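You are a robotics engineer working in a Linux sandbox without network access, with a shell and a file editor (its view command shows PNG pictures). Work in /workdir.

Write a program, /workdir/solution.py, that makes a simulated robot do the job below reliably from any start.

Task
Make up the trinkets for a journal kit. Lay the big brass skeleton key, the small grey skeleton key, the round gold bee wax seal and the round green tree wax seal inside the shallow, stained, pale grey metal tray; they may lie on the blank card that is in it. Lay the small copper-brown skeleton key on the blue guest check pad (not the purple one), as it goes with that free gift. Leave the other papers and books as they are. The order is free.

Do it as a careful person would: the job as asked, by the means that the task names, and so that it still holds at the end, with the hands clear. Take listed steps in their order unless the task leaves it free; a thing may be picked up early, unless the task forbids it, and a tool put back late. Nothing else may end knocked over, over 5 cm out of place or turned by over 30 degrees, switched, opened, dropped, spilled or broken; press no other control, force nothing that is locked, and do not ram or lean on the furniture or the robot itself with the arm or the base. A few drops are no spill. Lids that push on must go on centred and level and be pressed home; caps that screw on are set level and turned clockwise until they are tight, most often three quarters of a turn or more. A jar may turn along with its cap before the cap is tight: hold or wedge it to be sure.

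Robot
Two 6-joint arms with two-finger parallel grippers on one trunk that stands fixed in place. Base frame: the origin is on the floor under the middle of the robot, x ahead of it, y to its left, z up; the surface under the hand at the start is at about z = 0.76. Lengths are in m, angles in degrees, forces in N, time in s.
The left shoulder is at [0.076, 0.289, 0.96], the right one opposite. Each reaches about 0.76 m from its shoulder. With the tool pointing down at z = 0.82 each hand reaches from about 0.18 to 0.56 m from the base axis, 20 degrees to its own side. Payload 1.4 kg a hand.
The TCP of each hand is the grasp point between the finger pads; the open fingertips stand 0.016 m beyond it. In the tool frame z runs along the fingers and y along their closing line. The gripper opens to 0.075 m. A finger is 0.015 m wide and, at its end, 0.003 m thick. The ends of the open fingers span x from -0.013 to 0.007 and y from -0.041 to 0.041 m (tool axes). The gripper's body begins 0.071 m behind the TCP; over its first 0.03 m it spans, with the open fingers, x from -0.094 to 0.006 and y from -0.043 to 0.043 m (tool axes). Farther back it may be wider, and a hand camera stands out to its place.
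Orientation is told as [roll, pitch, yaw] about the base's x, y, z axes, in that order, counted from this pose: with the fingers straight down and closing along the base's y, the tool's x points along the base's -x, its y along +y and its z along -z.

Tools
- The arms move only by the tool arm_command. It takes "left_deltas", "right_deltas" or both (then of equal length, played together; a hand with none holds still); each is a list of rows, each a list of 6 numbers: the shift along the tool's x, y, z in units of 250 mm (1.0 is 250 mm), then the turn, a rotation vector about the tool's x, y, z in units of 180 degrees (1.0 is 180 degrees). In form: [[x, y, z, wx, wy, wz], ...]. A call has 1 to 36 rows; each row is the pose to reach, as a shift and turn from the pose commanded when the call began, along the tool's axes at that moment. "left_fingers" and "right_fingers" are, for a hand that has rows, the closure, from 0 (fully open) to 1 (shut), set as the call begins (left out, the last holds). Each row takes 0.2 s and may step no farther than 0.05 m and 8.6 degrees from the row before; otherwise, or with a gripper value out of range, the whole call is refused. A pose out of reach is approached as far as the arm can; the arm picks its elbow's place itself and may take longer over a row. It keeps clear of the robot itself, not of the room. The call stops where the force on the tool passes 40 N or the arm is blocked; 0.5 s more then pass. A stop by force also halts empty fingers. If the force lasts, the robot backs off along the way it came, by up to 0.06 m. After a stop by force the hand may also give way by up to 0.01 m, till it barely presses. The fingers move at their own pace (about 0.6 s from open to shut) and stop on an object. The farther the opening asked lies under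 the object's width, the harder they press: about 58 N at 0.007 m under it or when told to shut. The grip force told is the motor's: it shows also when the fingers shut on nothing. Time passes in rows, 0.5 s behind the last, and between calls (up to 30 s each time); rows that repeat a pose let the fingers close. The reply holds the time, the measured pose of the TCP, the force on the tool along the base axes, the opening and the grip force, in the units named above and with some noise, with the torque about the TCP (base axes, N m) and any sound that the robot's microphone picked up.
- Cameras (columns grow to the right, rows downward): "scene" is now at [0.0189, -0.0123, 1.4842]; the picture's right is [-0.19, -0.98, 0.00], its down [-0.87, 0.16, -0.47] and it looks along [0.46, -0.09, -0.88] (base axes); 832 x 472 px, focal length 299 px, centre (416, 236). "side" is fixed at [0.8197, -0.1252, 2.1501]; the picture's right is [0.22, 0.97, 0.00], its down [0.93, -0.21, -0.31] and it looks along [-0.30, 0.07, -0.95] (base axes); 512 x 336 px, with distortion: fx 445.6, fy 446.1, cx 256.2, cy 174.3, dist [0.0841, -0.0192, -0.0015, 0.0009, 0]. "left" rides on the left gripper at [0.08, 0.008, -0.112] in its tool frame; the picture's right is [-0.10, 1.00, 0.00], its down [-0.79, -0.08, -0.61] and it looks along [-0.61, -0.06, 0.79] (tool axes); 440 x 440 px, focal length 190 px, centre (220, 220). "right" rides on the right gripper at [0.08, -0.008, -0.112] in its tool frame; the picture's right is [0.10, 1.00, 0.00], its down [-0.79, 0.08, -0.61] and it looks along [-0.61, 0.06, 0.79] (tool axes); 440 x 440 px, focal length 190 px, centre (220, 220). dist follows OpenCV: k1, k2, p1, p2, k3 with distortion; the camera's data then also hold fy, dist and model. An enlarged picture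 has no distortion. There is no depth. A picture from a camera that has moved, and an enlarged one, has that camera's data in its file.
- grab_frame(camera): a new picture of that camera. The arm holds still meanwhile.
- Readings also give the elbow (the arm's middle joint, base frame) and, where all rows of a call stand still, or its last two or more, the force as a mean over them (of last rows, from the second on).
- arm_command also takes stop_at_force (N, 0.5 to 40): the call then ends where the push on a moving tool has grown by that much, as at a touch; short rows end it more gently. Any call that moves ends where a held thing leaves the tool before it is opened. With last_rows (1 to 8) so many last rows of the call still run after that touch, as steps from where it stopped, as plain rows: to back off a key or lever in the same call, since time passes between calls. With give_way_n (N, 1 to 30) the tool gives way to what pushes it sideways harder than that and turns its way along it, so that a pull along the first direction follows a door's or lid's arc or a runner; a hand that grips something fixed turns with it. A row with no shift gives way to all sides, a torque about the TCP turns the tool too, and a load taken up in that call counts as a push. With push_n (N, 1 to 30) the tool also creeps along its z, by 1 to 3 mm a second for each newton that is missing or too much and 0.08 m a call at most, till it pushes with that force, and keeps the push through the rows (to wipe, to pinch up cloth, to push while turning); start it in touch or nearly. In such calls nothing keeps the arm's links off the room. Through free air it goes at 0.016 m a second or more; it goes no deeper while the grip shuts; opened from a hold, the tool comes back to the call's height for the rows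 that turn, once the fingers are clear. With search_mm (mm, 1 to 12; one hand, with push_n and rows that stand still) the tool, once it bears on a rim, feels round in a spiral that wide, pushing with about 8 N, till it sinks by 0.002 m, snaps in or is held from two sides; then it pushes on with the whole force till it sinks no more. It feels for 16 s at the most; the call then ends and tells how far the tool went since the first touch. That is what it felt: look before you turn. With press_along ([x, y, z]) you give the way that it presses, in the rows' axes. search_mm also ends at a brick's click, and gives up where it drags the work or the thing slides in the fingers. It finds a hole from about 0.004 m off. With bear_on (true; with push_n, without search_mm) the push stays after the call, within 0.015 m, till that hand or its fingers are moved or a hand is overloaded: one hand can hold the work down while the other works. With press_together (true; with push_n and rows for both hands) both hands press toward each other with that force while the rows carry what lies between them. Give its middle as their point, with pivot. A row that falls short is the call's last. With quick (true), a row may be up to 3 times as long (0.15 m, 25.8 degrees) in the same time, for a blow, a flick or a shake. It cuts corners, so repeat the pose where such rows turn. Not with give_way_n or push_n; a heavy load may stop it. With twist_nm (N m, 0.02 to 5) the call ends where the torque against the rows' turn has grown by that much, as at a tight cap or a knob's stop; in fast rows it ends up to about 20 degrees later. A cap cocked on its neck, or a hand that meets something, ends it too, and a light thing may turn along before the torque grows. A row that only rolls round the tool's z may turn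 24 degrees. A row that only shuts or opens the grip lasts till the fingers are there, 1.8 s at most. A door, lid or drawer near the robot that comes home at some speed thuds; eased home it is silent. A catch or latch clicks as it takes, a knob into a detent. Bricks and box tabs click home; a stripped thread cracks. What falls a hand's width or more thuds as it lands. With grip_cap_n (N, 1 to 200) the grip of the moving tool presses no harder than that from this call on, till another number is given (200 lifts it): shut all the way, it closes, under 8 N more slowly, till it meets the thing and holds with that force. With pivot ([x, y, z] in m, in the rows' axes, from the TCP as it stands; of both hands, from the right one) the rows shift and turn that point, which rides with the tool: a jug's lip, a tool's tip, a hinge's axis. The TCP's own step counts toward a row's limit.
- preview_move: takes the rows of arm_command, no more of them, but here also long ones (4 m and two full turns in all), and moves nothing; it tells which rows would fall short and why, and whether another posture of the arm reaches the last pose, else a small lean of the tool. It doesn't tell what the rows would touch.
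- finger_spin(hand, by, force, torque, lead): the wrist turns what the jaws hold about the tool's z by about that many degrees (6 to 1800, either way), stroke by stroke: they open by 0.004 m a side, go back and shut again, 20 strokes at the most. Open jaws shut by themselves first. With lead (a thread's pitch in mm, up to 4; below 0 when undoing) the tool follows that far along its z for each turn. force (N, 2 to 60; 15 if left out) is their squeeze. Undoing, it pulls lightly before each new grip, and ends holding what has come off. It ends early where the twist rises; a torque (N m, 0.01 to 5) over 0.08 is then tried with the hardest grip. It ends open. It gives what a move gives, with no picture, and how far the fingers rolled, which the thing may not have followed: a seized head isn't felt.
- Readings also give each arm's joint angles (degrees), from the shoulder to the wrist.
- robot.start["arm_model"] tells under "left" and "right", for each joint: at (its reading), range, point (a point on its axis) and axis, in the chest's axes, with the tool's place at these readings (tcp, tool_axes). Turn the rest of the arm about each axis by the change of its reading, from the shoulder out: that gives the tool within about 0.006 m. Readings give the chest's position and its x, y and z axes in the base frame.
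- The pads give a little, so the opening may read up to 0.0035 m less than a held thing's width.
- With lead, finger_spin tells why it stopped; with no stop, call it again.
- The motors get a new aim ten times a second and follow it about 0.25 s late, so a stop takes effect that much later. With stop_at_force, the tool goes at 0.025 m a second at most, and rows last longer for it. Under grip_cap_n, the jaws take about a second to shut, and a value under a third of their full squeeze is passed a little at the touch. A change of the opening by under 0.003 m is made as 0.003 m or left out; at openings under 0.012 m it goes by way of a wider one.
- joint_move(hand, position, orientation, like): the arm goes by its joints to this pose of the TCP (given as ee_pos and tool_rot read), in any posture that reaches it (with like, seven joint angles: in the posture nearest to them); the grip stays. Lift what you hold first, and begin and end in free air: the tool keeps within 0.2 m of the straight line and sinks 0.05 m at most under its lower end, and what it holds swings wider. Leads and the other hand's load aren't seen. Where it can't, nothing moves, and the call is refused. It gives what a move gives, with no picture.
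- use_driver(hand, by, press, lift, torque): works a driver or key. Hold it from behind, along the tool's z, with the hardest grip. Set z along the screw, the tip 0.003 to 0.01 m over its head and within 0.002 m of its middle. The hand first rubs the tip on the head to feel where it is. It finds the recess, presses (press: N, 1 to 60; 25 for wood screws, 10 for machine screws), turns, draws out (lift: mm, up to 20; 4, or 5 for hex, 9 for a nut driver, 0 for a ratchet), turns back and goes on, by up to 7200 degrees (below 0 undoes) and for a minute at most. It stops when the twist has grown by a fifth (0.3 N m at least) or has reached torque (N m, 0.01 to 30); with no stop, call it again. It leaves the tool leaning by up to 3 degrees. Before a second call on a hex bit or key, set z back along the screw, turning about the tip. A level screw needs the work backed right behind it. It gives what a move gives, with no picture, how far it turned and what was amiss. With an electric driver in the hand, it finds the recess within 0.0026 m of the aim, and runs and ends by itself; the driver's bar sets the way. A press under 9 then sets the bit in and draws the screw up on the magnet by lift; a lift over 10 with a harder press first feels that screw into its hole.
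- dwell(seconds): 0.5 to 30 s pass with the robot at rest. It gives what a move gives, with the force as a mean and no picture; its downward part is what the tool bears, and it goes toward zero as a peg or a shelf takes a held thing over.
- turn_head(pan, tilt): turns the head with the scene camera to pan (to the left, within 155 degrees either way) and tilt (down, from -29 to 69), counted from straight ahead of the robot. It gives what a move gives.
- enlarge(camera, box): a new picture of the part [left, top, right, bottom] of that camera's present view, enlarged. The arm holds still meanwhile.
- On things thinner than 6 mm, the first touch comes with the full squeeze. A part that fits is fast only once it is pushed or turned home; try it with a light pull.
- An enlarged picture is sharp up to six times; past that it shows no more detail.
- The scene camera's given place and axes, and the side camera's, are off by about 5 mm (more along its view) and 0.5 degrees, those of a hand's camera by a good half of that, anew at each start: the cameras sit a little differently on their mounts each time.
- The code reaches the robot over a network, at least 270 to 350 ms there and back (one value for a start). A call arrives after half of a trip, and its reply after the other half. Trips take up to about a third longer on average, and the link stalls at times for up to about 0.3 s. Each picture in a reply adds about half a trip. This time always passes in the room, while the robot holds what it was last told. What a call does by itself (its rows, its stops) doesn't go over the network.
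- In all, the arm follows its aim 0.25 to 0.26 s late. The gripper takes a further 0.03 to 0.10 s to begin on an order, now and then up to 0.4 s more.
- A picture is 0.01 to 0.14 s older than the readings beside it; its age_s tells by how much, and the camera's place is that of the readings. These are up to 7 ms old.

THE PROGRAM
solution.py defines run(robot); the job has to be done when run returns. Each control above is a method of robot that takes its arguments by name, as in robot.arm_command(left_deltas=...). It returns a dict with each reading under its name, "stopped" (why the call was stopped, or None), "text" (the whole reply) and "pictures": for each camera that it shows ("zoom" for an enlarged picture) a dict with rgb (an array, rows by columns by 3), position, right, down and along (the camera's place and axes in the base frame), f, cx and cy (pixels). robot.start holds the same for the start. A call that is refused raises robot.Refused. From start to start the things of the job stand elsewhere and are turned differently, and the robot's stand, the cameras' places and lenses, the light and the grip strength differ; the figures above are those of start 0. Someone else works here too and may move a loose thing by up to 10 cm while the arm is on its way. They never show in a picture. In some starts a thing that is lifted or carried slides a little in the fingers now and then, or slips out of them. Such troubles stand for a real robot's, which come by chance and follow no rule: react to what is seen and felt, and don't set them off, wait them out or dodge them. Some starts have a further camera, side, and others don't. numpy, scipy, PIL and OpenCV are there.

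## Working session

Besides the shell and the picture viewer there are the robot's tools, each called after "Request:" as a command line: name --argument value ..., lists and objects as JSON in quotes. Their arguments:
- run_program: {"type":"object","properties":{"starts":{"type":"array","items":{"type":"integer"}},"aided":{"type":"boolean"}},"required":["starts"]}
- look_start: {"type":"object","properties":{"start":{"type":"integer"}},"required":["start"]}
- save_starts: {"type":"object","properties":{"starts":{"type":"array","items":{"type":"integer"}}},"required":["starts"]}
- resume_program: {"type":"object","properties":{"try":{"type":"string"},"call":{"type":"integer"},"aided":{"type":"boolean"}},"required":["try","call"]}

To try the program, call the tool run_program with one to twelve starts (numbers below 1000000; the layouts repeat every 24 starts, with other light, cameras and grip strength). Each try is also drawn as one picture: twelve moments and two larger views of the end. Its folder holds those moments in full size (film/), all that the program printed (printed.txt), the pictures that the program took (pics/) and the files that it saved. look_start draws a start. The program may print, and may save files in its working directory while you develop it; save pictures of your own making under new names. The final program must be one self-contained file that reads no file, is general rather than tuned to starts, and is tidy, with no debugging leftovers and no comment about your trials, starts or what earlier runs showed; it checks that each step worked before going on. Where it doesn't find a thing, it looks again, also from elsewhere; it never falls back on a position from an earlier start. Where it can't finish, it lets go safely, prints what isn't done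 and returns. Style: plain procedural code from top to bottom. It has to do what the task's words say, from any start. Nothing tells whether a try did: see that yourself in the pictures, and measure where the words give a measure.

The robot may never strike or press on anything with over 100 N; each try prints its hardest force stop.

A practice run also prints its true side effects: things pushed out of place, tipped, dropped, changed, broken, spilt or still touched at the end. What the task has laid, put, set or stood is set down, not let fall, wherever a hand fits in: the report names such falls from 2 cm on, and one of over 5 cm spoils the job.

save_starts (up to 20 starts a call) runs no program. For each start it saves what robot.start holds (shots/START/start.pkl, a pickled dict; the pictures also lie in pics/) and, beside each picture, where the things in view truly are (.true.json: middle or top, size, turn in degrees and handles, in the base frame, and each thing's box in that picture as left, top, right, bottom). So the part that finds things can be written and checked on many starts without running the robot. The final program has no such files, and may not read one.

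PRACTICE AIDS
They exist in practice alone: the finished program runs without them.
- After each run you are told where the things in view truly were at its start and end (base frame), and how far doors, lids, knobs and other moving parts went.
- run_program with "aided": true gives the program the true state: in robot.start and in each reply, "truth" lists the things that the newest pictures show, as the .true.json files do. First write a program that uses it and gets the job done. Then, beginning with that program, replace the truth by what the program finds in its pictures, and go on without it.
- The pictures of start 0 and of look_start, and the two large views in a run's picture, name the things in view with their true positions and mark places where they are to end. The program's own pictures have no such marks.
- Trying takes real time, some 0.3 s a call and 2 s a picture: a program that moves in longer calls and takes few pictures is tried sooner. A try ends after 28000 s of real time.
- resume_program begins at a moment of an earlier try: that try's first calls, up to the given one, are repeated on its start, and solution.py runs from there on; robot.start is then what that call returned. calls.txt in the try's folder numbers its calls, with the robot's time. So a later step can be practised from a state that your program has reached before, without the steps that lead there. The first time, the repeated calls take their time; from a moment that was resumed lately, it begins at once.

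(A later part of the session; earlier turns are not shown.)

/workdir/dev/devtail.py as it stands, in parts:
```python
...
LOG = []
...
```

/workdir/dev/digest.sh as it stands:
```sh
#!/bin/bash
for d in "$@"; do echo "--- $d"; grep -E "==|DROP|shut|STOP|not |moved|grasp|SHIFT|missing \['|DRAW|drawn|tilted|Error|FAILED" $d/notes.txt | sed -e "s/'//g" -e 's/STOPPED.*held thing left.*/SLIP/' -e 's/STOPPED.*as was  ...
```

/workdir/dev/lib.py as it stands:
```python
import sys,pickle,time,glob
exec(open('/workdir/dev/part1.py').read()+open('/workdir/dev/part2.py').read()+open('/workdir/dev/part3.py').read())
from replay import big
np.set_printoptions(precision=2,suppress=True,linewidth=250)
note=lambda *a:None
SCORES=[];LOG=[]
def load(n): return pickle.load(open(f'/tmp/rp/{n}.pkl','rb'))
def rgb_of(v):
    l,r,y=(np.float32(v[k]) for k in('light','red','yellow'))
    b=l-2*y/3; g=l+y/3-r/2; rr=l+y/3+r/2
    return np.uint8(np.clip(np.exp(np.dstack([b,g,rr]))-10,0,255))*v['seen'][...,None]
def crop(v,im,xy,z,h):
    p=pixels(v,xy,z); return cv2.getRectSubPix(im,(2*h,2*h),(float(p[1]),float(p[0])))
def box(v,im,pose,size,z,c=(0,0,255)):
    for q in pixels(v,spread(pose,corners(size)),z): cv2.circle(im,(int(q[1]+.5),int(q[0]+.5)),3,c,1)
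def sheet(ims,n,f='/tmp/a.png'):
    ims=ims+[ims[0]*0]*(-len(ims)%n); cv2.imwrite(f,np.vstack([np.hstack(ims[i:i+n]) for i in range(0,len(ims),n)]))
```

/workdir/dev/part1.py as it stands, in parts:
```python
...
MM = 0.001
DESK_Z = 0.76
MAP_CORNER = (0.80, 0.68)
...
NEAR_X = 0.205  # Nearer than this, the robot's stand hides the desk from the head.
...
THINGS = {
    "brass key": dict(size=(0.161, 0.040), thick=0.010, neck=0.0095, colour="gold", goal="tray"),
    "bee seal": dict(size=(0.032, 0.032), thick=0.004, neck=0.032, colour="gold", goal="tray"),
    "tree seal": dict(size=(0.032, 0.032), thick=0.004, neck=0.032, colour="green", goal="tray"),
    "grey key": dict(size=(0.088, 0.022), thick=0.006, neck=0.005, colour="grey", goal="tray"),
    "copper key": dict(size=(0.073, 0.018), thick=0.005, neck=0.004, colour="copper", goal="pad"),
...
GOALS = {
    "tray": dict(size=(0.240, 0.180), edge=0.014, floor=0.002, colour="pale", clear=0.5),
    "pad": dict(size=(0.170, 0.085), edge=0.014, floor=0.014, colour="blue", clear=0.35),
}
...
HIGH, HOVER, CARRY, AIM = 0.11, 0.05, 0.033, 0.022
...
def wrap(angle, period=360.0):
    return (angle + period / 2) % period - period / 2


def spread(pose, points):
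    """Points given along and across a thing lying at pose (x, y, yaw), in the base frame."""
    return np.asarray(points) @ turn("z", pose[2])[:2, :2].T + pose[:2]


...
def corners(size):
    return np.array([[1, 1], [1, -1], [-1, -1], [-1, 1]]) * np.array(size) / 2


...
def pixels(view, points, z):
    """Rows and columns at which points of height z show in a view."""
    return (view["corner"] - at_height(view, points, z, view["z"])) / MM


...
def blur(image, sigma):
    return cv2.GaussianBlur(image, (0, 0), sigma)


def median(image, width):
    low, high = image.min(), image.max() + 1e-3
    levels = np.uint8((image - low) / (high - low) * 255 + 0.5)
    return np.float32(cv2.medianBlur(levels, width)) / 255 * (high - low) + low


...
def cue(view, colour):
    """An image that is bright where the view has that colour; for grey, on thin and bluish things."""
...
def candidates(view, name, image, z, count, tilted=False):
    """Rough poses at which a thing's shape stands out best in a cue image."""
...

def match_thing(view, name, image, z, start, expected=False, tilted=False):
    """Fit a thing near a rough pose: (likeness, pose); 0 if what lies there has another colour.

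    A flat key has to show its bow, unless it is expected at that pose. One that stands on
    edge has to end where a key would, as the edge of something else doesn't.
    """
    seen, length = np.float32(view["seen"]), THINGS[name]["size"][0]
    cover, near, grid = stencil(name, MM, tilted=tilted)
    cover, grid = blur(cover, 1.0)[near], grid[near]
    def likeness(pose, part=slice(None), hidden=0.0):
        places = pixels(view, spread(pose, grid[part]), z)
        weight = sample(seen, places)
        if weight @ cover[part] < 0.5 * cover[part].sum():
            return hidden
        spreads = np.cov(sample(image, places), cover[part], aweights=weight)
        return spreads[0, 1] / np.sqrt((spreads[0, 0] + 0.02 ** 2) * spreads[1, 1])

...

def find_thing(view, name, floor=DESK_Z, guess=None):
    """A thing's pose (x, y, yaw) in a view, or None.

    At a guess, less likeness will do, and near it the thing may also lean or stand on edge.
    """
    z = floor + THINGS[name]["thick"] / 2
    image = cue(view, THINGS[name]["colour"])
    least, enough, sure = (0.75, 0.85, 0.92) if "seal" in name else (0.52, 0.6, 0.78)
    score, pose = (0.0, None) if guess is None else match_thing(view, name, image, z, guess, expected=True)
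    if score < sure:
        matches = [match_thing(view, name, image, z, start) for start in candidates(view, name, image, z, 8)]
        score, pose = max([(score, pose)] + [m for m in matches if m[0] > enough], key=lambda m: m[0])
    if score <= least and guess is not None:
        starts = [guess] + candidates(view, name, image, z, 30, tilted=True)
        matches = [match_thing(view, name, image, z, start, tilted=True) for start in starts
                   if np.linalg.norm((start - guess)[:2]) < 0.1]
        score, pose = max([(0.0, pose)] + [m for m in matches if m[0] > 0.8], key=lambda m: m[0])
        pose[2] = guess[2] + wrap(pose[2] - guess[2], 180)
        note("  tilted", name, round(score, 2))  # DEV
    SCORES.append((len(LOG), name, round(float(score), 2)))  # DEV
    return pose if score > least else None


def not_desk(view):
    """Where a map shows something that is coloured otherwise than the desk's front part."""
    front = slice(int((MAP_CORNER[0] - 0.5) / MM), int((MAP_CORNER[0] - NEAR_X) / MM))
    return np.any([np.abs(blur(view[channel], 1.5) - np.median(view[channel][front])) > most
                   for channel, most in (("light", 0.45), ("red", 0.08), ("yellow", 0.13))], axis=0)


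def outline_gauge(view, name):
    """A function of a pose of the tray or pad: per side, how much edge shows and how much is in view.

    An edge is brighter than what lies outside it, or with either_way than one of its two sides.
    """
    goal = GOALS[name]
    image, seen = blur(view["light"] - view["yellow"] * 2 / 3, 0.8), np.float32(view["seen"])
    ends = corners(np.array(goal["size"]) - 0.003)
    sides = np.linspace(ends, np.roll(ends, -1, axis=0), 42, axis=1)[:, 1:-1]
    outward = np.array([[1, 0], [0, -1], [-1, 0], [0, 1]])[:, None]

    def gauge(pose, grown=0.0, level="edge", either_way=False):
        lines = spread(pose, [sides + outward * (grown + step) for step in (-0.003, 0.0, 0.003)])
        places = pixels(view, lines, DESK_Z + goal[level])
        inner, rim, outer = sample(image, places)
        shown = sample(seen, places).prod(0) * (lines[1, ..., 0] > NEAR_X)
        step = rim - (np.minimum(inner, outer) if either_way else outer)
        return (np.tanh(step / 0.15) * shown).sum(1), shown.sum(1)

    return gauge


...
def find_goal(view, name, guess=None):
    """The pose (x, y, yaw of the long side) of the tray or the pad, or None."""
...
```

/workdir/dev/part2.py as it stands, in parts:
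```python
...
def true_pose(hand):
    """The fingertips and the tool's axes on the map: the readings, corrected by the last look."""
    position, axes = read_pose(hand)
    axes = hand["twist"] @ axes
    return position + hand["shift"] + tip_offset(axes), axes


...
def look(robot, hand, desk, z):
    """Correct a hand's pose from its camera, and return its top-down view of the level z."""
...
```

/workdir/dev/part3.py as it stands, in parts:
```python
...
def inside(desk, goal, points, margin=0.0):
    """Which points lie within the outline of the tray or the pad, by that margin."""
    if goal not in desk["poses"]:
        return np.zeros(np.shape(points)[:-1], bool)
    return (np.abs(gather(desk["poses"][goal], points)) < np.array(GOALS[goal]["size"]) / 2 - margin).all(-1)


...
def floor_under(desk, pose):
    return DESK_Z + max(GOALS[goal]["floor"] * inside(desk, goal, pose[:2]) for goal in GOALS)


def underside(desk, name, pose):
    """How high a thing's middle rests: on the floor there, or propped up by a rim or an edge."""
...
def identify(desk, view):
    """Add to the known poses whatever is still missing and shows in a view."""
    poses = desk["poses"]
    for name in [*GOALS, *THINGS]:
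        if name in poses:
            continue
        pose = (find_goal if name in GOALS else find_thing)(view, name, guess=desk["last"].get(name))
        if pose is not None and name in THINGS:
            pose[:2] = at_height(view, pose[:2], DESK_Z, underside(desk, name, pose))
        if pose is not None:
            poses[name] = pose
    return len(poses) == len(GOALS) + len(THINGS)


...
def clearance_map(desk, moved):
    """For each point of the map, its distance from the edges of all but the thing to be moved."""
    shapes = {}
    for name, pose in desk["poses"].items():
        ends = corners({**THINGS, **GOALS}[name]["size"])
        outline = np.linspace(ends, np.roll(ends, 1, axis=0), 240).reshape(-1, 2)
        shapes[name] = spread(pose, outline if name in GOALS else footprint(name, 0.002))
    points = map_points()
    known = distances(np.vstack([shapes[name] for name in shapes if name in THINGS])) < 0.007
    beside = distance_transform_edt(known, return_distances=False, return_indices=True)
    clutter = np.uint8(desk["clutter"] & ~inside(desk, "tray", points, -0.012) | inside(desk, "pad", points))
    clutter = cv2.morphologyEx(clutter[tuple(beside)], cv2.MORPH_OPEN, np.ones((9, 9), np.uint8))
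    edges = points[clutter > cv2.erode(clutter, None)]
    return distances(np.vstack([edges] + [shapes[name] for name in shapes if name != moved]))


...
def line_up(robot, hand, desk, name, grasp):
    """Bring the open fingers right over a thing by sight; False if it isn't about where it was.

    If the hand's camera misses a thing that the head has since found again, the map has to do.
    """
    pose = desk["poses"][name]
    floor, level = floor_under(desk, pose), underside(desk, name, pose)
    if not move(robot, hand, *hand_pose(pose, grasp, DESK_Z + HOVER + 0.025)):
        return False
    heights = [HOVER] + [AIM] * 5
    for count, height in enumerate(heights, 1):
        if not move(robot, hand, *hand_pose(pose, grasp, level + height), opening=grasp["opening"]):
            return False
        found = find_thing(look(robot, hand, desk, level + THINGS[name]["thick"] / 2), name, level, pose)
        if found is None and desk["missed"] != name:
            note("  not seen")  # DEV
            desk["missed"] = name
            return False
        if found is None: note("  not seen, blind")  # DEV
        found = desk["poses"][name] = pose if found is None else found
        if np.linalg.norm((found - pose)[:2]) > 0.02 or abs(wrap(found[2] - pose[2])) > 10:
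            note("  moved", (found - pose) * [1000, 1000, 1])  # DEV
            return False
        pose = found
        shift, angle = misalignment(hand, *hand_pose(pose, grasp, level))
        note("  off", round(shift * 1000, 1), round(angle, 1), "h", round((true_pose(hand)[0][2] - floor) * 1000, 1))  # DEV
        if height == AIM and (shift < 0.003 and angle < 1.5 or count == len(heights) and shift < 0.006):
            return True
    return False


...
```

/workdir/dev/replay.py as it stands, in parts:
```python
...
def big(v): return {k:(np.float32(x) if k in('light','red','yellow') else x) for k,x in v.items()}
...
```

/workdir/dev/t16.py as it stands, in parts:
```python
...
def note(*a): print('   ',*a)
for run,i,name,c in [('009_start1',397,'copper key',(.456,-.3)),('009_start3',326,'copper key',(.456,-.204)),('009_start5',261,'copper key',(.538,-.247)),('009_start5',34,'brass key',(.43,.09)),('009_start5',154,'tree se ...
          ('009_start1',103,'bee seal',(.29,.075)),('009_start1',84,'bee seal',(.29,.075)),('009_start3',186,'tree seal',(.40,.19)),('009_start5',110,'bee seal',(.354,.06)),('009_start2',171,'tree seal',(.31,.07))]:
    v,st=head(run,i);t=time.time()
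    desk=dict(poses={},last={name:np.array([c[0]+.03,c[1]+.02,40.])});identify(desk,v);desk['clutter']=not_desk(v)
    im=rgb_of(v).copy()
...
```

```bash
cd /workdir/dev; for r in 2 10 8; do echo == $r; ./digest.sh ../runs/013_start$r | sed -n '/grey key/,$p' | head -40; done 2>&1 | cut -c1-200 | head -130
```

```text
== 2
[187] == grey key 0 [ 420.4 -231.1 106.5]| grasp 180,-0.002,0 r0.083| shut 0.0034| DROP 0 f 0.84| tilted grey key 0.0| miss [grey key]| tilted grey key 0.0| miss [grey key]| tilted grey key 0.0| tilte
[242] == grey key 1 [0. 0. 0.]| tilted grey key 0.0| miss [grey key]| tilted grey key 0.0| miss [grey key]| tilted grey key 0.0| tilted grey key 0.0| tilted grey key 0.0| tilted grey key 0.0| tilted g
[276] == copper key 0 [ 251.3 -221.8 223.8]| grasp 180,-0.001,0 r0.018| shut 0.0023| DROP 0.03 f 0.72| tilted grey key 0.0| miss [grey key]| tilted grey key 0.0| miss [grey key]| tilted grey key 0.0| 
[329] == copper key 1 [ 496.8 -214.3 284. ]| grasp 180,-0.001,0 r0.015| shut 0.0023| tilted grey key 0.0| miss [grey key]| tilted grey key 0.0| miss [grey key]| tilted grey key 0.0| tilted grey key 0.
[388] == grey key 5 [0. 0. 0.]| tilted grey key 0.0| miss [grey key]| tilted grey key 0.0| miss [grey key]| tilted grey key 0.0| tilted grey key 0.0| tilted grey key 0.0| tilted grey key 0.0| tilted g
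== 10
[201] == grey key 0 [ 416.9 -318.3 283.5]| grasp 0,-0.002,0 r0.071| shut 0.0034| DROP 0 f 0.66|
[224] == grey key 1 [ 397. -214.5 266.8]| grasp 0,-0.002,0 r0.0| moved [-4.4 0.2 13. ]|
[235] == grey key 2 [ 397. -214.3 266.8]| grasp 0,-0.002,0 r0.0| moved [-4.2 0.2 13.1]|
[246] == grey key 3 [ 397. -214.3 266.7]| grasp 0,-0.002,0 r0.0| moved [-4.3 0.2 12.9]|
[257] == copper key 0 [ 274. -264.3 201.8]| grasp 180,-0.001,0 r0.016| shut 0.0025| DROP 0.03 f 0.68|
[281] == copper key 1 [ 506.7 -281.9 148.8]| grasp 180,0.006,0 r0.015| shut 0.0023|
[312] == grey key 4 [ 397. -214.2 266.8]| grasp 180,-0.002,0 r0.0| moved [-3.1 -4.9 11.6]|
[323] == grey key 5 [ 397. -214.3 266.8]| grasp 180,-0.002,-8 r0.0| moved [-3.2 -4.6 11.6]|
[334] == grey key 6 [ 397. -214.3 266.9]| grasp 180,-0.002,8 r0.0| moved [-3.1 -4.7 11.6]|
[345] == grey key 7 [ 397. -214.3 266.8]| grasp 180,-0.002,8 r0.0| moved [-3.2 -4.4 11.7]|
== 8
[224] == grey key 0 [ 360.2 -269.3 27.4]| grasp 0,-0.002,0 r0.061| shut 0.0032| DROP 0.1 f 0.19|
[247] == grey key 1 [ 364.2 -237.4 25.9]| grasp 0,-0.002,0 r0.069| shut 0.0034| GOAL SHIFT [ 5. -10. 0.]| tilted grey key 0.0| miss [grey key]| tilted grey key 0.0| miss [grey key]| tilted grey key 0.
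[302] == copper key 0 [ 271.1 -278.5 79.5]| grasp 0,-0.001,0 r0.03| shut 0.0024| DROP 0.008 f 0.8|
[325] == copper key 1 [ 517.9 -239.1 98.9]| grasp 180,-0.009,0 r0.007| shut 0.0024|
```

```bash
cd /workdir/dev; cat > t25.py <<'EOF'
from lib import *
ims=[]
for run,i0,c in (('013_start2',212,None),('013_start10',224,None),('013_start8',279,None)):
    E=pickle.load(open(f'/tmp/rp2/{run}.pkl','rb'))
    tray=None
    for e in E:
        if e['fn']=='find_goal' and e['a'][0]=='tray' and e['r'] is not None: tray=e['r']
        if e['fn']=='find_thing' and e['a'][0]=='grey key' and e['i']>=i0-3:
            g=e['k'].get('guess') if 'guess' in e['k'] else e['a'][2]
            print(run,e['i'],e['view']['seen'].shape,g,e['r'],tray)
EOF
python t25.py
```

```text
013_start2 212 (612, 1360) [  0.39  -0.11 107.02] None [ 0.36 -0.02 28.23]
013_start2 220 (612, 1360) [  0.39  -0.11 107.02] None [ 0.36 -0.02 28.23]
013_start2 223 (440, 440) [  0.39  -0.11 107.02] None [ 0.36 -0.02 28.23]
013_start2 225 (440, 440) [  0.39  -0.11 107.02] None [ 0.36 -0.02 28.23]
013_start2 227 (440, 440) [  0.39  -0.11 107.02] None [ 0.36 -0.02 28.23]
013_start2 229 (440, 440) [  0.39  -0.11 107.02] None [ 0.36 -0.02 28.23]
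013_start2 234 (440, 440) [  0.39  -0.11 107.02] None [ 0.36 -0.02 28.23]
013_start2 236 (440, 440) [  0.39  -0.11 107.02] None [ 0.36 -0.02 28.23]
013_start2 238 (440, 440) [  0.39  -0.11 107.02] None [ 0.36 -0.02 28.23]
013_start2 240 (440, 440) [  0.39  -0.11 107.02] None [ 0.36 -0.02 28.23]
013_start2 246 (612, 1360) [  0.39  -0.11 107.02] None [ 0.36 -0.02 28.22]
013_start2 254 (612, 1360) [  0.39  -0.11 107.02] None [ 0.36 -0.02 28.22]
013_start2 257 (440, 440) [  0.39  -0.11 107.02] None [ 0.36 -0.02 28.22]
013_start2 259 (440, 440) [  0.39  -0.11 107.02] None [ 0.36 -0.02 28.22]
013_start2 261 (440, 440) [  0.39  -0.11 107.02] None [ 0.36 -0.02 28.22]
013_start2 263 (440, 440) [  0.39  -0.11 107.02] None [ 0.36 -0.02 28.22]
013_start2 268 (440, 440) [  0.39  -0.11 107.02] None [ 0.36 -0.02 28.22]
013_start2 270 (440, 440) [  0.39  -0.11 107.02] None [ 0.36 -0.02 28.22]
013_start2 272 (440, 440) [  0.39  -0.11 107.02] None [ 0.36 -0.02 28.22]
013_start2 274 (440, 440) [  0.39  -0.11 107.02] None [ 0.36 -0.02 28.22]
013_start2 299 (612, 1360) [  0.39  -0.11 107.02] None [ 0.36 -0.02 28.17]
013_start2 307 (612, 1360) [  0.39  -0.11 107.02] None [ 0.36 -0.02 28.17]
013_start2 310 (440, 440) [  0.39  -0.11 107.02] None [ 0.36 -0.02 28.17]
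013_start2 312 (440, 440) [  0.39  -0.11 107.02] None [ 0.36 -0.02 28.17]
013_start2 314 (440, 440) [  0.39  -0.11 107.02] None [ 0.36 -0.02 28.17]
013_start2 316 (440, 440) [  0.39  -0.11 107.02] None [ 0.36 -0.02 28.17]
013_start2 321 (440, 440) [  0.39  -0.11 107.02] None [ 0.36 -0.02 28.17]
013_start2 323 (440, 440) [  0.39  -0.11 107.02] None [ 0.36 -0.02 28.17]
013_start2 325 (440, 440) [  0.39  -0.11 107.02] None [ 0.36 -0.02 28.17]
013_start2 327 (440, 440) [  0.39  -0.11 107.02] None [ 0.36 -0.02 28.17]
013_start2 358 (612, 1360) [  0.39  -0.11 107.02] None [ 0.36 -0.02 28.29]
013_start2 366 (612, 1360) [  0.39  -0.11 107.02] None [ 0.36 -0.02 28.29]
013_start2 369 (440, 440) [  0.39  -0.11 107.02] None [ 0.36 -0.02 28.29]
013_start2 371 (440, 440) [  0.39  -0.11 107.02] None [ 0.36 -0.02 28.29]
013_start2 373 (440, 440) [  0.39  -0.11 107.02] None [ 0.36 -0.02 28.29]
013_start2 375 (440, 440) [  0.39  -0.11 107.02] None [ 0.36 -0.02 28.29]
013_start2 380 (440, 440) [  0.39  -0.11 107.02] None [ 0.36 -0.02 28.29]
013_start2 382 (440, 440) [  0.39  -0.11 107.02] None [ 0.36 -0.02 28.29]
013_start2 384 (440, 440) [  0.39  -0.11 107.02] None [ 0.36 -0.02 28.29]
013_start2 386 (440, 440) [  0.39  -0.11 107.02] None [ 0.36 -0.02 28.29]
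013_start2 392 (612, 1360) [  0.39  -0.11 107.02] None [ 0.36 -0.02 28.16]
013_start2 400 (612, 1360) [  0.39  -0.11 107.02] None [ 0.36 -0.02 28.16]
013_start2 403 (440, 440) [  0.39  -0.11 107.02] None [ 0.36 -0.02 28.16]
013_start2 405 (440, 440) [  0.39  -0.11 107.02] None [ 0.36 -0.02 28.16]
013_start2 407 (440, 440) [  0.39  -0.11 107.02] None [ 0.36 -0.02 28.16]
013_start2 409 (440, 440) [  0.39  -0.11 107.02] None [ 0.36 -0.02 28.16]
013_start2 414 (440, 440) [  0.39  -0.11 107.02] None [ 0.36 -0.02 28.16]
013_start2 416 (440, 440) [  0.39  -0.11 107.02] None [ 0.36 -0.02 28.16]
013_start2 418 (440, 440) [  0.39  -0.11 107.02] None [ 0.36 -0.02 28.16]
013_start2 420 (440, 440) [  0.39  -0.11 107.02] None [ 0.36 -0.02 28.16]
013_start10 224 (612, 1360) [  0.4   -0.22 283.69] [  0.4   -0.22 266.85] [ 0.31 -0.1  95.65]
013_start10 229 (440, 440) [  0.4   -0.21 266.85] [  0.39  -0.21 279.9 ] [ 0.31 -0.1  95.65]
013_start10 235 (612, 1360) [  0.39  -0.21 279.9 ] [  0.4   -0.22 266.79] [ 0.31 -0.1  95.65]
013_start10 240 (440, 440) [  0.4   -0.21 266.79] [  0.39  -0.21 279.87] [ 0.31 -0.1  95.65]
013_start10 246 (612, 1360) [  0.39  -0.21 279.87] [  0.4   -0.22 266.75] [ 0.31 -0.1  95.65]
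013_start10 251 (440, 440) [  0.4   -0.21 266.75] [  0.39  -0.21 279.69] [ 0.31 -0.1  95.65]
013_start10 257 (612, 1360) [  0.39  -0.21 279.69] [  0.4   -0.22 266.69] [ 0.31 -0.1  95.65]
013_start10 281 (612, 1360) [  0.4   -0.21 266.69] [  0.4   -0.22 266.75] [ 0.31 -0.1  95.65]
013_start10 312 (612, 1360) [  0.4   -0.21 266.75] [  0.4   -0.22 266.84] [ 0.31 -0.1  95.65]
013_start10 317 (440, 440) [  0.4   -0.21 266.84] [  0.39  -0.22 278.47] [ 0.31 -0.1  95.65]
013_start10 323 (612, 1360) [  0.39  -0.22 278.47] [  0.4   -0.22 266.8 ] [ 0.31 -0.1  95.65]
013_start10 328 (440, 440) [  0.4   -0.21 266.8 ] [  0.39  -0.22 278.4 ] [ 0.31 -0.1  95.65]
013_start10 334 (612, 1360) [  0.39  -0.22 278.4 ] [  0.4   -0.22 266.87] [ 0.31 -0.1  95.65]
013_start10 339 (440, 440) [  0.4   -0.21 266.87] [  0.39  -0.22 278.46] [ 0.31 -0.1  95.65]
013_start10 345 (612, 1360) [  0.39  -0.22 278.46] [  0.4   -0.22 266.8 ] [ 0.31 -0.1  95.65]
013_start10 350 (440, 440) [  0.4   -0.21 266.8 ] [  0.39  -0.22 278.5 ] [ 0.31 -0.1  95.65]
013_start10 356 (612, 1360) [  0.39  -0.22 278.5 ] [  0.4   -0.22 266.85] [ 0.31 -0.1  95.65]
013_start8 282 (612, 1360) [ 0.37 -0.11  5.92] None [  0.38  -0.01 106.68]
013_start8 285 (440, 440) [ 0.37 -0.11  5.92] None [  0.38  -0.01 106.68]
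013_start8 287 (440, 440) [ 0.37 -0.11  5.92] None [  0.38  -0.01 106.68]
013_start8 289 (440, 440) [ 0.37 -0.11  5.92] None [  0.38  -0.01 106.68]
013_start8 291 (440, 440) [ 0.37 -0.11  5.92] None [  0.38  -0.01 106.68]
013_start8 296 (440, 440) [ 0.37 -0.11  5.92] None [  0.38  -0.01 106.68]
013_start8 298 (440, 440) [ 0.37 -0.11  5.92] None [  0.38  -0.01 106.68]
013_start8 300 (440, 440) [ 0.37 -0.11  5.92] [ 0.37 -0.12  5.62] [  0.38  -0.01 106.68]
013_start8 325 (612, 1360) [ 0.37 -0.12  5.62] [ 0.37 -0.12  6.26] [  0.38  -0.01 106.46]
013_start8 357 (612, 1360) [ 0.37 -0.12  6.26] [ 0.37 -0.12  6.3 ] [  0.38  -0.01 106.38]
```

```bash
cd /workdir/dev; cat > t26.py <<'EOF'
from lib import *
C=[]
for run,idx in (('013_start2',(212,220,236,238)),('013_start10',(224,229)),('013_start8',(282,300,325))):
    E=pickle.load(open(f'/tmp/rp2/{run}.pkl','rb'));tray=None
    for e in E:
        if e['fn']=='find_goal' and e['a'][0]=='tray' and e['r'] is not None: tray=e['r']
        if e['fn']=='find_thing' and e['a'][0]=='grey key' and e['i'] in idx:
            g=e['k'].get('guess') if 'guess' in e['k'] else e['a'][2]
            C.append((run,e['i'],e['view'],g,tray))
pickle.dump(C,open('/tmp/rim.pkl','wb'))
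ims=[];i2=[]
for run,i,v,g,tray in C:
    v=big(v);ims.append(cv2.resize(crop(v,rgb_of(v),g[:2],DESK_Z,70),(210,210),interpolation=cv2.INTER_CUBIC))
    c=np.uint8(np.clip(cue(v,'grey')*600,0,255));i2.append(cv2.resize(crop(v,np.dstack([c]*3),g[:2],DESK_Z,70),(210,210),interpolation=cv2.INTER_CUBIC))
sheet(ims[:5]+i2[:5]+ims[5:]+[ims[0]*0]+i2[5:],5)
EOF
python t26.py
```

```text
(no output)
```

View /tmp/a.png

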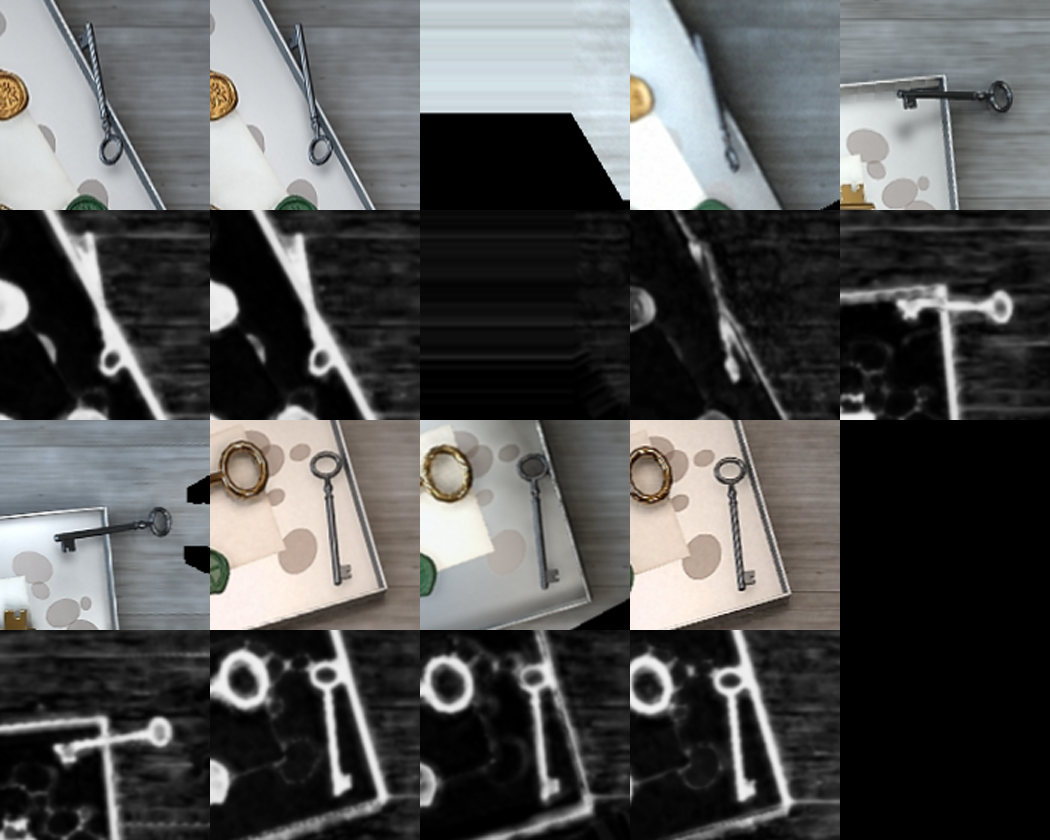

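```bash
cd /workdir/dev; cat > t27.py <<'EOF'
from lib import *
C=pickle.load(open('/tmp/rim.pkl','rb'))
def rimless(view,tray,th):
    seen=np.uint8(view["seen"])
    ends=spread(tray,corners(np.array(GOALS["tray"]["size"])-0.003))
    lines=[np.int32(pixels(view,ends,DESK_Z+z)[:,::-1]+0.5) for z in np.linspace(0,GOALS["tray"]["edge"],5)]
    return dict(view,seen=cv2.polylines(seen,lines,True,0,th)>0)
ims=[]
_cue=cue
def cue(view,c): 
    return _cue(view,c)*view['seen']
for run,i,v,g,tray in C:
    v=big(v);out=[]
    for th in (0,3,5,7):
        w=rimless(v,tray,th) if th else v
        SCORES.clear();r=find_thing(w,'grey key',guess=g+[.02,.01,25]);out.append((th,None if r is None else r*[1000,1000,1],SCORES[-1][2]))
        if th==5: ims.append(cv2.resize(crop(w,rgb_of(w),g[:2],DESK_Z,70),(210,210),interpolation=cv2.INTER_CUBIC))
    print(run,i,out)
sheet(ims,5)
EOF
python t27.py
```

```text
013_start2 212 [(0, None, 0.0), (3, None, 0.0), (5, None, 0.0), (7, None, 0.0)]
013_start2 220 [(0, None, 0.0), (3, None, 0.0), (5, None, 0.0), (7, None, 0.0)]
013_start2 236 [(0, None, 0.0), (3, None, 0.0), (5, None, 0.0), (7, None, 0.0)]
013_start2 238 [(0, None, 0.0), (3, array([390.81, -99.74, 192.19]), 0.85), (5, array([391.35, -99.36, 192.65]), 0.88), (7, array([391.45, -99.1 , 192.91]), 0.91)]
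013_start10 224 [(0, None, 0.0), (3, None, 0.0), (5, None, 0.0), (7, None, 0.0)]
013_start10 229 [(0, array([ 392.98, -217.61,  279.96]), 0.71), (3, array([ 393.01, -217.58,  279.79]), 0.72), (5, array([ 392.98, -217.62,  279.81]), 0.72), (7, array([ 392.96, -217.55,  279.84]), 0.73)]
013_start8 282 [(0, None, 0.0), (3, array([ 375.15, -118.45,    6.27]), 0.9), (5, array([ 375.19, -118.44,    6.3 ]), 0.9), (7, array([ 375.16, -118.44,    6.42]), 0.9)]
013_start8 300 [(0, array([ 374.46, -118.45,    5.62]), 0.61), (3, array([ 374.37, -118.22,    6.27]), 0.84), (5, array([ 374.34, -118.23,    6.27]), 0.84), (7, array([ 374.38, -118.23,    6.18]), 0.84)]
013_start8 325 [(0, None, 0.0), (3, array([ 373.79, -118.7 ,    6.29]), 0.9), (5, array([ 373.82, -118.73,    6.33]), 0.91), (7, array([ 373.8 , -118.68,    6.32]), 0.91)]
```

View /tmp/a.png

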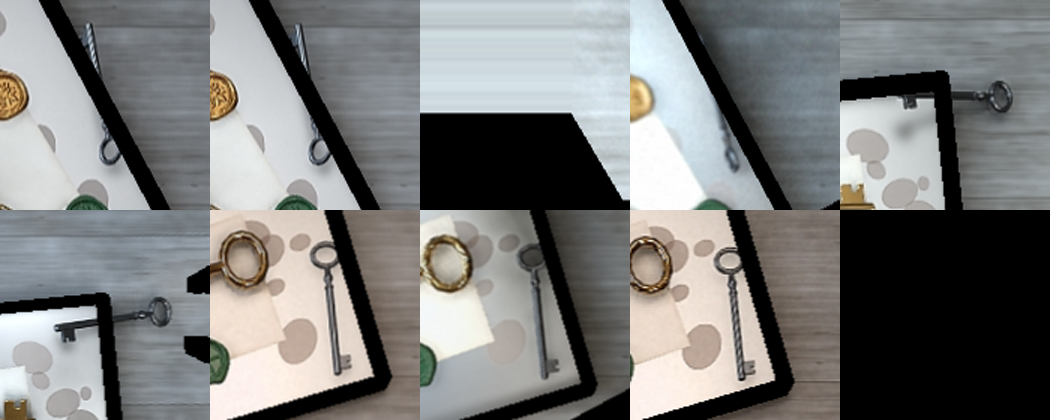

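```bash
cd /workdir/dev; cat > t27.py <<'EOF'
import lib
from lib import *
C=pickle.load(open('/tmp/rim.pkl','rb'))
def rimless(view,tray,th):
    seen=np.uint8(view["seen"])
    ends=spread(tray,corners(np.array(GOALS["tray"]["size"])-0.003))
    lines=[np.int32(pixels(view,ends,DESK_Z+z)[:,::-1]+0.5) for z in np.linspace(0,GOALS["tray"]["edge"],5)]
    return dict(view,seen=cv2.polylines(seen,lines,True,0,th)>0)
_cue=lib.cue
src=open('part1.py').read(); src=src[src.index('def match_thing'):src.index('def find_thing')]
for fill,frac in ((None,.5),(0,.5),(.1,.5),(.1,.33),(.2,.33)):
    lib.cue=(lambda view,c: np.where(view['seen'],_cue(view,c),np.float32(fill))) if fill is not None else _cue
    exec(src.replace('< 0.5 * cover',f'< {frac} * cover'),lib.__dict__)
    print('fill',fill,'frac',frac)
    for run,i,v,g,tray in C:
        if i in (236,300,325): continue
        v=big(v);out=[]
        for th in (3,5):
          for gg in (g,g+[.02,.01,25]):
            w=rimless(v,tray,th)
            SCORES.clear();r=find_thing(w,'grey key',guess=gg);out.append((th,None if r is None else np.round(r*[1000,1000,1]),SCORES[-1][2]))
        print('  ',run,i,*out)
EOF
python t27.py | sed 's/array//g'
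```

```text
fill None frac 0.5
   013_start2 212 (3, None, 0.0) (3, None, 0.0) (5, None, 0.0) (5, None, 0.0)
   013_start2 220 (3, None, 0.0) (3, None, 0.0) (5, None, 0.0) (5, None, 0.0)
   013_start2 238 (3, ([ 391., -100.,  192.]), 0.85) (3, ([ 391., -100.,  192.]), 0.85) (5, ([391., -99., 193.]), 0.88) (5, ([391., -99., 193.]), 0.88)
   013_start10 224 (3, None, 0.0) (3, None, 0.0) (5, None, 0.0) (5, None, 0.0)
   013_start10 229 (3, ([ 393., -218.,  280.]), 0.72) (3, ([ 393., -218.,  280.]), 0.72) (5, ([ 393., -218.,  280.]), 0.72) (5, ([ 393., -218.,  280.]), 0.72)
   013_start8 282 (3, ([ 375., -118.,    6.]), 0.9) (3, ([ 375., -118.,    6.]), 0.9) (5, ([ 375., -118.,    6.]), 0.9) (5, ([ 375., -118.,    6.]), 0.9)
fill 0 frac 0.5
   013_start2 212 (3, None, 0.0) (3, None, 0.0) (5, None, 0.0) (5, None, 0.0)
   013_start2 220 (3, None, 0.0) (3, None, 0.0) (5, None, 0.0) (5, None, 0.0)
   013_start2 238 (3, ([ 391., -100.,  192.]), 0.85) (3, ([ 391., -100.,  192.]), 0.85) (5, ([392., -99., 193.]), 0.88) (5, ([392., -99., 193.]), 0.88)
   013_start10 224 (3, None, 0.0) (3, None, 0.0) (5, None, 0.0) (5, None, 0.0)
   013_start10 229 (3, ([ 393., -218.,  280.]), 0.72) (3, ([ 393., -218.,  280.]), 0.72) (5, ([ 393., -218.,  280.]), 0.72) (5, ([ 393., -218.,  280.]), 0.72)
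   013_start8 282 (3, ([ 375., -118.,    6.]), 0.89) (3, ([ 375., -118.,    6.]), 0.89) (5, ([ 375., -118.,    6.]), 0.89) (5, ([ 375., -118.,    6.]), 0.89)
fill 0.1 frac 0.5
   013_start2 212 (3, None, 0.0) (3, None, 0.0) (5, None, 0.0) (5, None, 0.0)
   013_start2 220 (3, None, 0.0) (3, None, 0.0) (5, None, 0.0) (5, None, 0.0)
   013_start2 238 (3, ([ 391., -100.,  192.]), 0.86) (3, ([ 391., -100.,  192.]), 0.86) (5, ([392., -99., 193.]), 0.88) (5, ([392., -99., 193.]), 0.88)
   013_start10 224 (3, None, 0.0) (3, None, 0.0) (5, None, 0.0) (5, None, 0.0)
   013_start10 229 (3, ([ 393., -218.,  280.]), 0.72) (3, ([ 393., -218.,  280.]), 0.72) (5, ([ 393., -218.,  280.]), 0.72) (5, ([ 393., -218.,  280.]), 0.72)
   013_start8 282 (3, ([ 375., -118.,    6.]), 0.9) (3, ([ 375., -118.,    6.]), 0.9) (5, ([ 375., -118.,    6.]), 0.9) (5, ([ 375., -118.,    6.]), 0.9)
fill 0.1 frac 0.33
   013_start2 212 (3, None, 0.0) (3, None, 0.0) (5, None, 0.0) (5, None, 0.0)
   013_start2 220 (3, None, 0.0) (3, None, 0.0) (5, None, 0.0) (5, None, 0.0)
   013_start2 238 (3, ([ 391., -100.,  192.]), 0.86) (3, ([ 391., -100.,  192.]), 0.86) (5, ([392., -99., 193.]), 0.88) (5, ([392., -99., 193.]), 0.88)
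   013_start10 224 (3, None, 0.0) (3, None, 0.0) (5, None, 0.0) (5, None, 0.0)
   013_start10 229 (3, ([ 393., -218.,  280.]), 0.72) (3, ([ 393., -218.,  280.]), 0.72) (5, ([ 393., -218.,  280.]), 0.72) (5, ([ 393., -218.,  280.]), 0.72)
   013_start8 282 (3, ([ 375., -118.,    6.]), 0.9) (3, ([ 375., -118.,    6.]), 0.9) (5, ([ 375., -118.,    6.]), 0.9) (5, ([ 375., -118.,    6.]), 0.9)
fill 0.2 frac 0.33
   013_start2 212 (3, None, 0.0) (3, None, 0.0) (5, None, 0.0) (5, None, 0.0)
   013_start2 220 (3, None, 0.0) (3, None, 0.0) (5, None, 0.0) (5, None, 0.0)
   013_start2 238 (3, ([ 391., -100.,  192.]), 0.85) (3, ([ 391., -100.,  192.]), 0.85) (5, ([392., -99., 193.]), 0.88) (5, ([392., -99., 193.]), 0.88)
   013_start10 224 (3, None, 0.0) (3, None, 0.0) (5, None, 0.0) (5, None, 0.0)
   013_start10 229 (3, ([ 393., -218.,  280.]), 0.72) (3, ([ 393., -218.,  280.]), 0.72) (5, ([ 393., -218.,  280.]), 0.72) (5, ([ 393., -218.,  280.]), 0.72)
   013_start8 282 (3, ([ 375., -118.,    6.]), 0.9) (3, ([ 375., -118.,    6.]), 0.9) (5, ([ 375., -118.,    6.]), 0.9) (5, ([ 375., -118.,    6.]), 0.9)
```

```bash
cd /workdir/dev; python - <<'EOF'
s=open('part1.py').read()
old=s[s.index('def find_thing('):s.index('def not_desk(')]
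new='''def find_thing(view, name, floor, guess, roam):
    """A thing's pose (x, y, yaw) in a view, or None.

    At a guess, less likeness will do, and within roam of it the thing may also lean or stand on edge.
    """
    z = floor + THINGS[name]["thick"] / 2
    image = cue(view, THINGS[name]["colour"])
    least, enough, sure = (0.75, 0.85, 0.92) if "seal" in name else (0.52, 0.6, 0.78)
    score, pose = (0.0, None) if guess is None else match_thing(view, name, image, z, guess, expected=True)
    if score < sure:
        matches = [match_thing(view, name, image, z, start) for start in candidates(view, name, image, z, 8)]
        score, pose = max([(score, pose)] + [m for m in matches if m[0] > enough], key=lambda m: m[0])
    if score <= least and guess is not None:
        starts = [guess] + candidates(view, name, image, z, 30, tilted=True)
        matches = [match_thing(view, name, image, z, start, tilted=True) for start in starts
                   if np.linalg.norm((start - guess)[:2]) < roam]
        score, pose = max([(0.0, pose)] + [m for m in matches if m[0] > 0.8], key=lambda m: m[0])
        pose[2] = guess[2] + wrap(pose[2] - guess[2], 180)
        note("  tilted", name, round(score, 2))  # DEV
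    SCORES.append((len(LOG), name, round(float(score), 2)))  # DEV
    return pose if score > least else None


def search(desk, view, name, floor, guess, roam):
    """Find a thing in a view; failing that, without the tray's rim, which looks much like a shaft."""
    pose = find_thing(view, name, floor, guess, roam)
    if pose is not None or "tray" not in desk["poses"]:
        return pose
    ends = spread(desk["poses"]["tray"], corners(np.array(GOALS["tray"]["size"]) - 0.003))
    rim = [np.int32(pixels(view, ends, DESK_Z + z)[:, ::-1] + 0.5) for z in np.linspace(0, GOALS["tray"]["edge"], 5)]
    seen = cv2.polylines(np.uint8(view["seen"]), rim, True, 0, 4) > 0
    note("  rimless", name)  # DEV
    return find_thing(dict(view, seen=seen), name, floor, guess, roam)


'''
s=s.replace(old,new)
old=s[s.index('def not_desk('):s.index('def outline_gauge(')]
new='''def not_desk(view):
    """Where a map shows something broad that is coloured otherwise than the desk's front part."""
    front = slice(int((MAP_CORNER[0] - 0.5) / MM), int((MAP_CORNER[0] - NEAR_X) / MM))
    other = np.any([np.abs(blur(view[channel], 1.5) - np.median(view[channel][front])) > most
                    for channel, most in (("light", 0.45), ("red", 0.08), ("yellow", 0.13))], axis=0)
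    return cv2.morphologyEx(np.uint8(other), cv2.MORPH_OPEN, cv2.getStructuringElement(cv2.MORPH_ELLIPSE, (17, 17))) > 0


'''
s=s.replace(old,new)
open('part1.py','w').write(s)
s=open('part3.py').read()
s=s.replace('''        pose = (find_goal if name in GOALS else find_thing)(view, name, guess=desk["last"].get(name))
''','''        guess = desk["last"].get(name)
        pose = find_goal(view, name, guess) if name in GOALS else search(desk, view, name, DESK_Z, guess, 0.1)
''')
s=s.replace('''        found = find_thing(look(robot, hand, desk, level + THINGS[name]["thick"] / 2), name, level, pose)
''','''        view = look(robot, hand, desk, level + THINGS[name]["thick"] / 2)
        found = search(desk, view, name, level, pose, 0.015)
''')
s=s.replace('abs(wrap(found[2] - pose[2])) > 10:','abs(wrap(found[2] - pose[2])) > 20:')
s=s.replace('''    floor, level = floor_under(desk, pose), underside(desk, name, pose)
''','''    level = underside(desk, name, pose)
''').replace('''"h", round((true_pose(hand)[0][2] - floor) * 1000, 1))  # DEV
        if height == AIM''','''"h", round((true_pose(hand)[0][2] - level) * 1000, 1))  # DEV
        if height == AIM''')
s=s.replace('''    clutter = np.uint8(desk["clutter"] & ~inside(desk, "tray", points, -0.012) | inside(desk, "pad", points))
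    clutter = cv2.morphologyEx(clutter[tuple(beside)], cv2.MORPH_OPEN, np.ones((9, 9), np.uint8))
''','''    clutter = desk["clutter"] & ~inside(desk, "tray", points, -0.012) | inside(desk, "pad", points)
    clutter = np.uint8(clutter[tuple(beside)])
''')
open('part3.py','w').write(s)
EOF
sed -i "s/('009_start2',171,'tree seal',(.31,.07))\]/('009_start2',171,'tree seal',(.31,.07)),('013_start10',223,'grey key',(.397,-.214)),('013_start2',211,'grey key',(.39,-.10)),('013_start8',281,'grey key',(.37,-.118))]/" t16.py; time python t16.py
```

```text
009_start1 copper key [ 456.16 -300.41   20.85] {'yaw': 0.0, 'along': -0.0015, 'pitch': 0.0, 'opening': 0.026, 'room': 0.0001} 42 14.4
009_start3 copper key [ 453.6  -206.05  -10.07] {'yaw': 0.0, 'along': -0.0015, 'pitch': 0.0, 'opening': 0.026, 'room': 0.0563} 26 15.1
009_start5 copper key [ 538.51 -246.9   317.92] {'yaw': 0.0, 'along': -0.0015, 'pitch': -8.0, 'opening': 0.026, 'room': 0.0} 29 11.3
009_start5 brass key [427.95  88.16 112.48] {'yaw': 180.0, 'along': -0.0032, 'pitch': 0.0, 'opening': 0.0315, 'room': 0.0} 135 12.8
009_start5 tree seal [394.54 109.91   0.  ] {'yaw': 345.0, 'along': 0.0, 'pitch': 0.0, 'opening': 0.054, 'room': 0.0} 151 15.0
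009_start1 bee seal missing
009_start1 bee seal [288.36  74.37   0.  ] {'yaw': 345.0, 'along': 0.0, 'pitch': 0.0, 'opening': 0.054, 'room': 0.0001} 167 12.8
009_start3 tree seal [400.4  188.49   0.  ] {'yaw': 345.0, 'along': 0.0, 'pitch': 0.0, 'opening': 0.054, 'room': 0.0} 170 15.3
009_start5 bee seal [352.22  61.2   -0.  ] {'yaw': 345.0, 'along': 0.0, 'pitch': 0.0, 'opening': 0.054, 'room': 0.0004} 161 14.1
009_start2 tree seal [303.97  73.58   0.  ] {'yaw': 300.0, 'along': 0.0, 'pitch': 0.0, 'opening': 0.054, 'room': 0.0066} 156 13.2
013_start10 grey key missing
013_start2 grey key missing
013_start8 grey key [ 374.24 -118.07    6.33] {'yaw': 0.0, 'along': -0.0194, 'pitch': 0.0, 'opening': 0.018, 'room': 0.0065} 152 18.0
real	3m26.117s
user	3m23.694s
sys	0m2.354s
```

View /tmp/a.png

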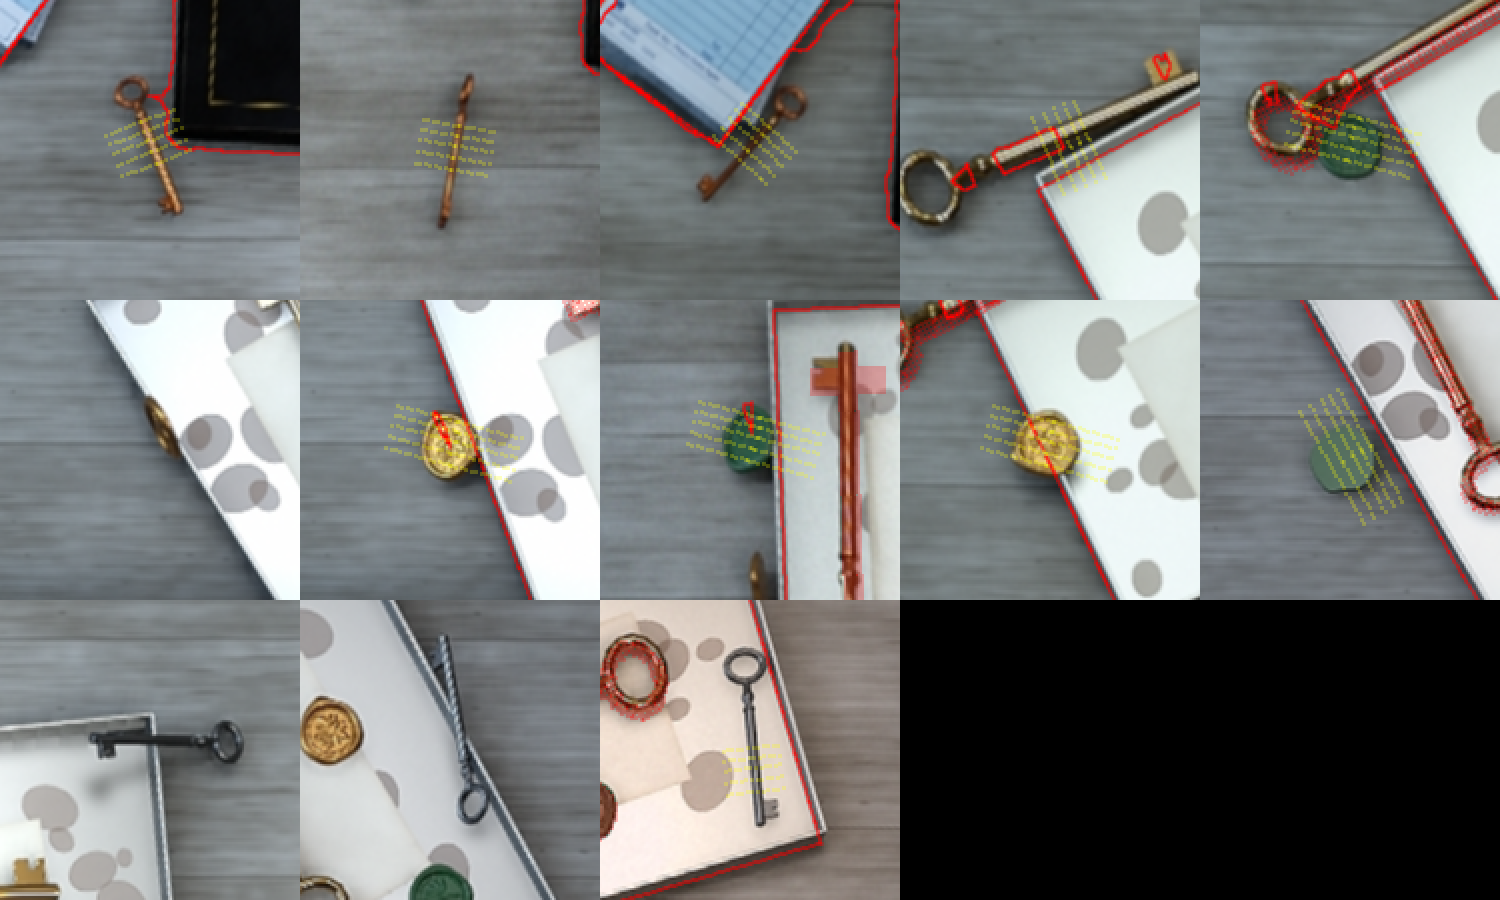

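```bash
cd /workdir/dev; python - <<'EOF'
s=open('part3.py').read()
s=s.replace('''    clutter = desk["clutter"] & ~inside(desk, "tray", points, -0.012) | inside(desk, "pad", points)
    clutter = np.uint8(clutter[tuple(beside)])
''','''    clutter = np.uint8(desk["clutter"] & ~inside(desk, "tray", points, -0.012) | inside(desk, "pad", points))
    clutter = cv2.morphologyEx(clutter[tuple(beside)], cv2.MORPH_OPEN, np.ones((9, 9), np.uint8))
''')
open('part3.py','w').write(s)
s=open('t16.py').read()
a=s.index("for run,i,name,c in [");b=s.index("    v,st=head")
s=s[:a]+"for run,i,name,c in [('009_start1',397,'copper key',(.456,-.3)),('009_start5',34,'brass key',(.43,.09)),('009_start5',154,'tree seal',(.394,.11)),('009_start3',186,'tree seal',(.40,.19)),('013_start10',223,'grey key',(.397,-.214))]:\n"+s[b:]
s=s.replace("np.array([c[0]+.03,c[1]+.02,40.])","np.array([c[0]+.03,c[1]+.02,40.]) if 'grey' not in name else np.array([.4,-.218,283.7])")
open('t16b.py','w').write(s)
EOF
time python t16b.py
```

```text
009_start1 copper key [ 456.16 -300.41   20.85] {'yaw': 0.0, 'along': -0.0015, 'pitch': 0.0, 'opening': 0.026, 'room': 0.0002} 42 16.1
009_start5 brass key [427.95  88.16 112.48] {'yaw': 180.0, 'along': -0.0032, 'pitch': 0.0, 'opening': 0.0315, 'room': 0.0} 135 12.5
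009_start5 tree seal [394.54 109.91   0.  ] {'yaw': 345.0, 'along': 0.0, 'pitch': 0.0, 'opening': 0.054, 'room': 0.0} 151 9.4
009_start3 tree seal [400.4  188.49   0.  ] {'yaw': 90.0, 'along': 0.0, 'pitch': 0.0, 'opening': 0.054, 'room': 0.0061} 173 11.9
013_start10 grey key missing
real	1m8.504s
user	1m7.169s
sys	0m1.512s
```

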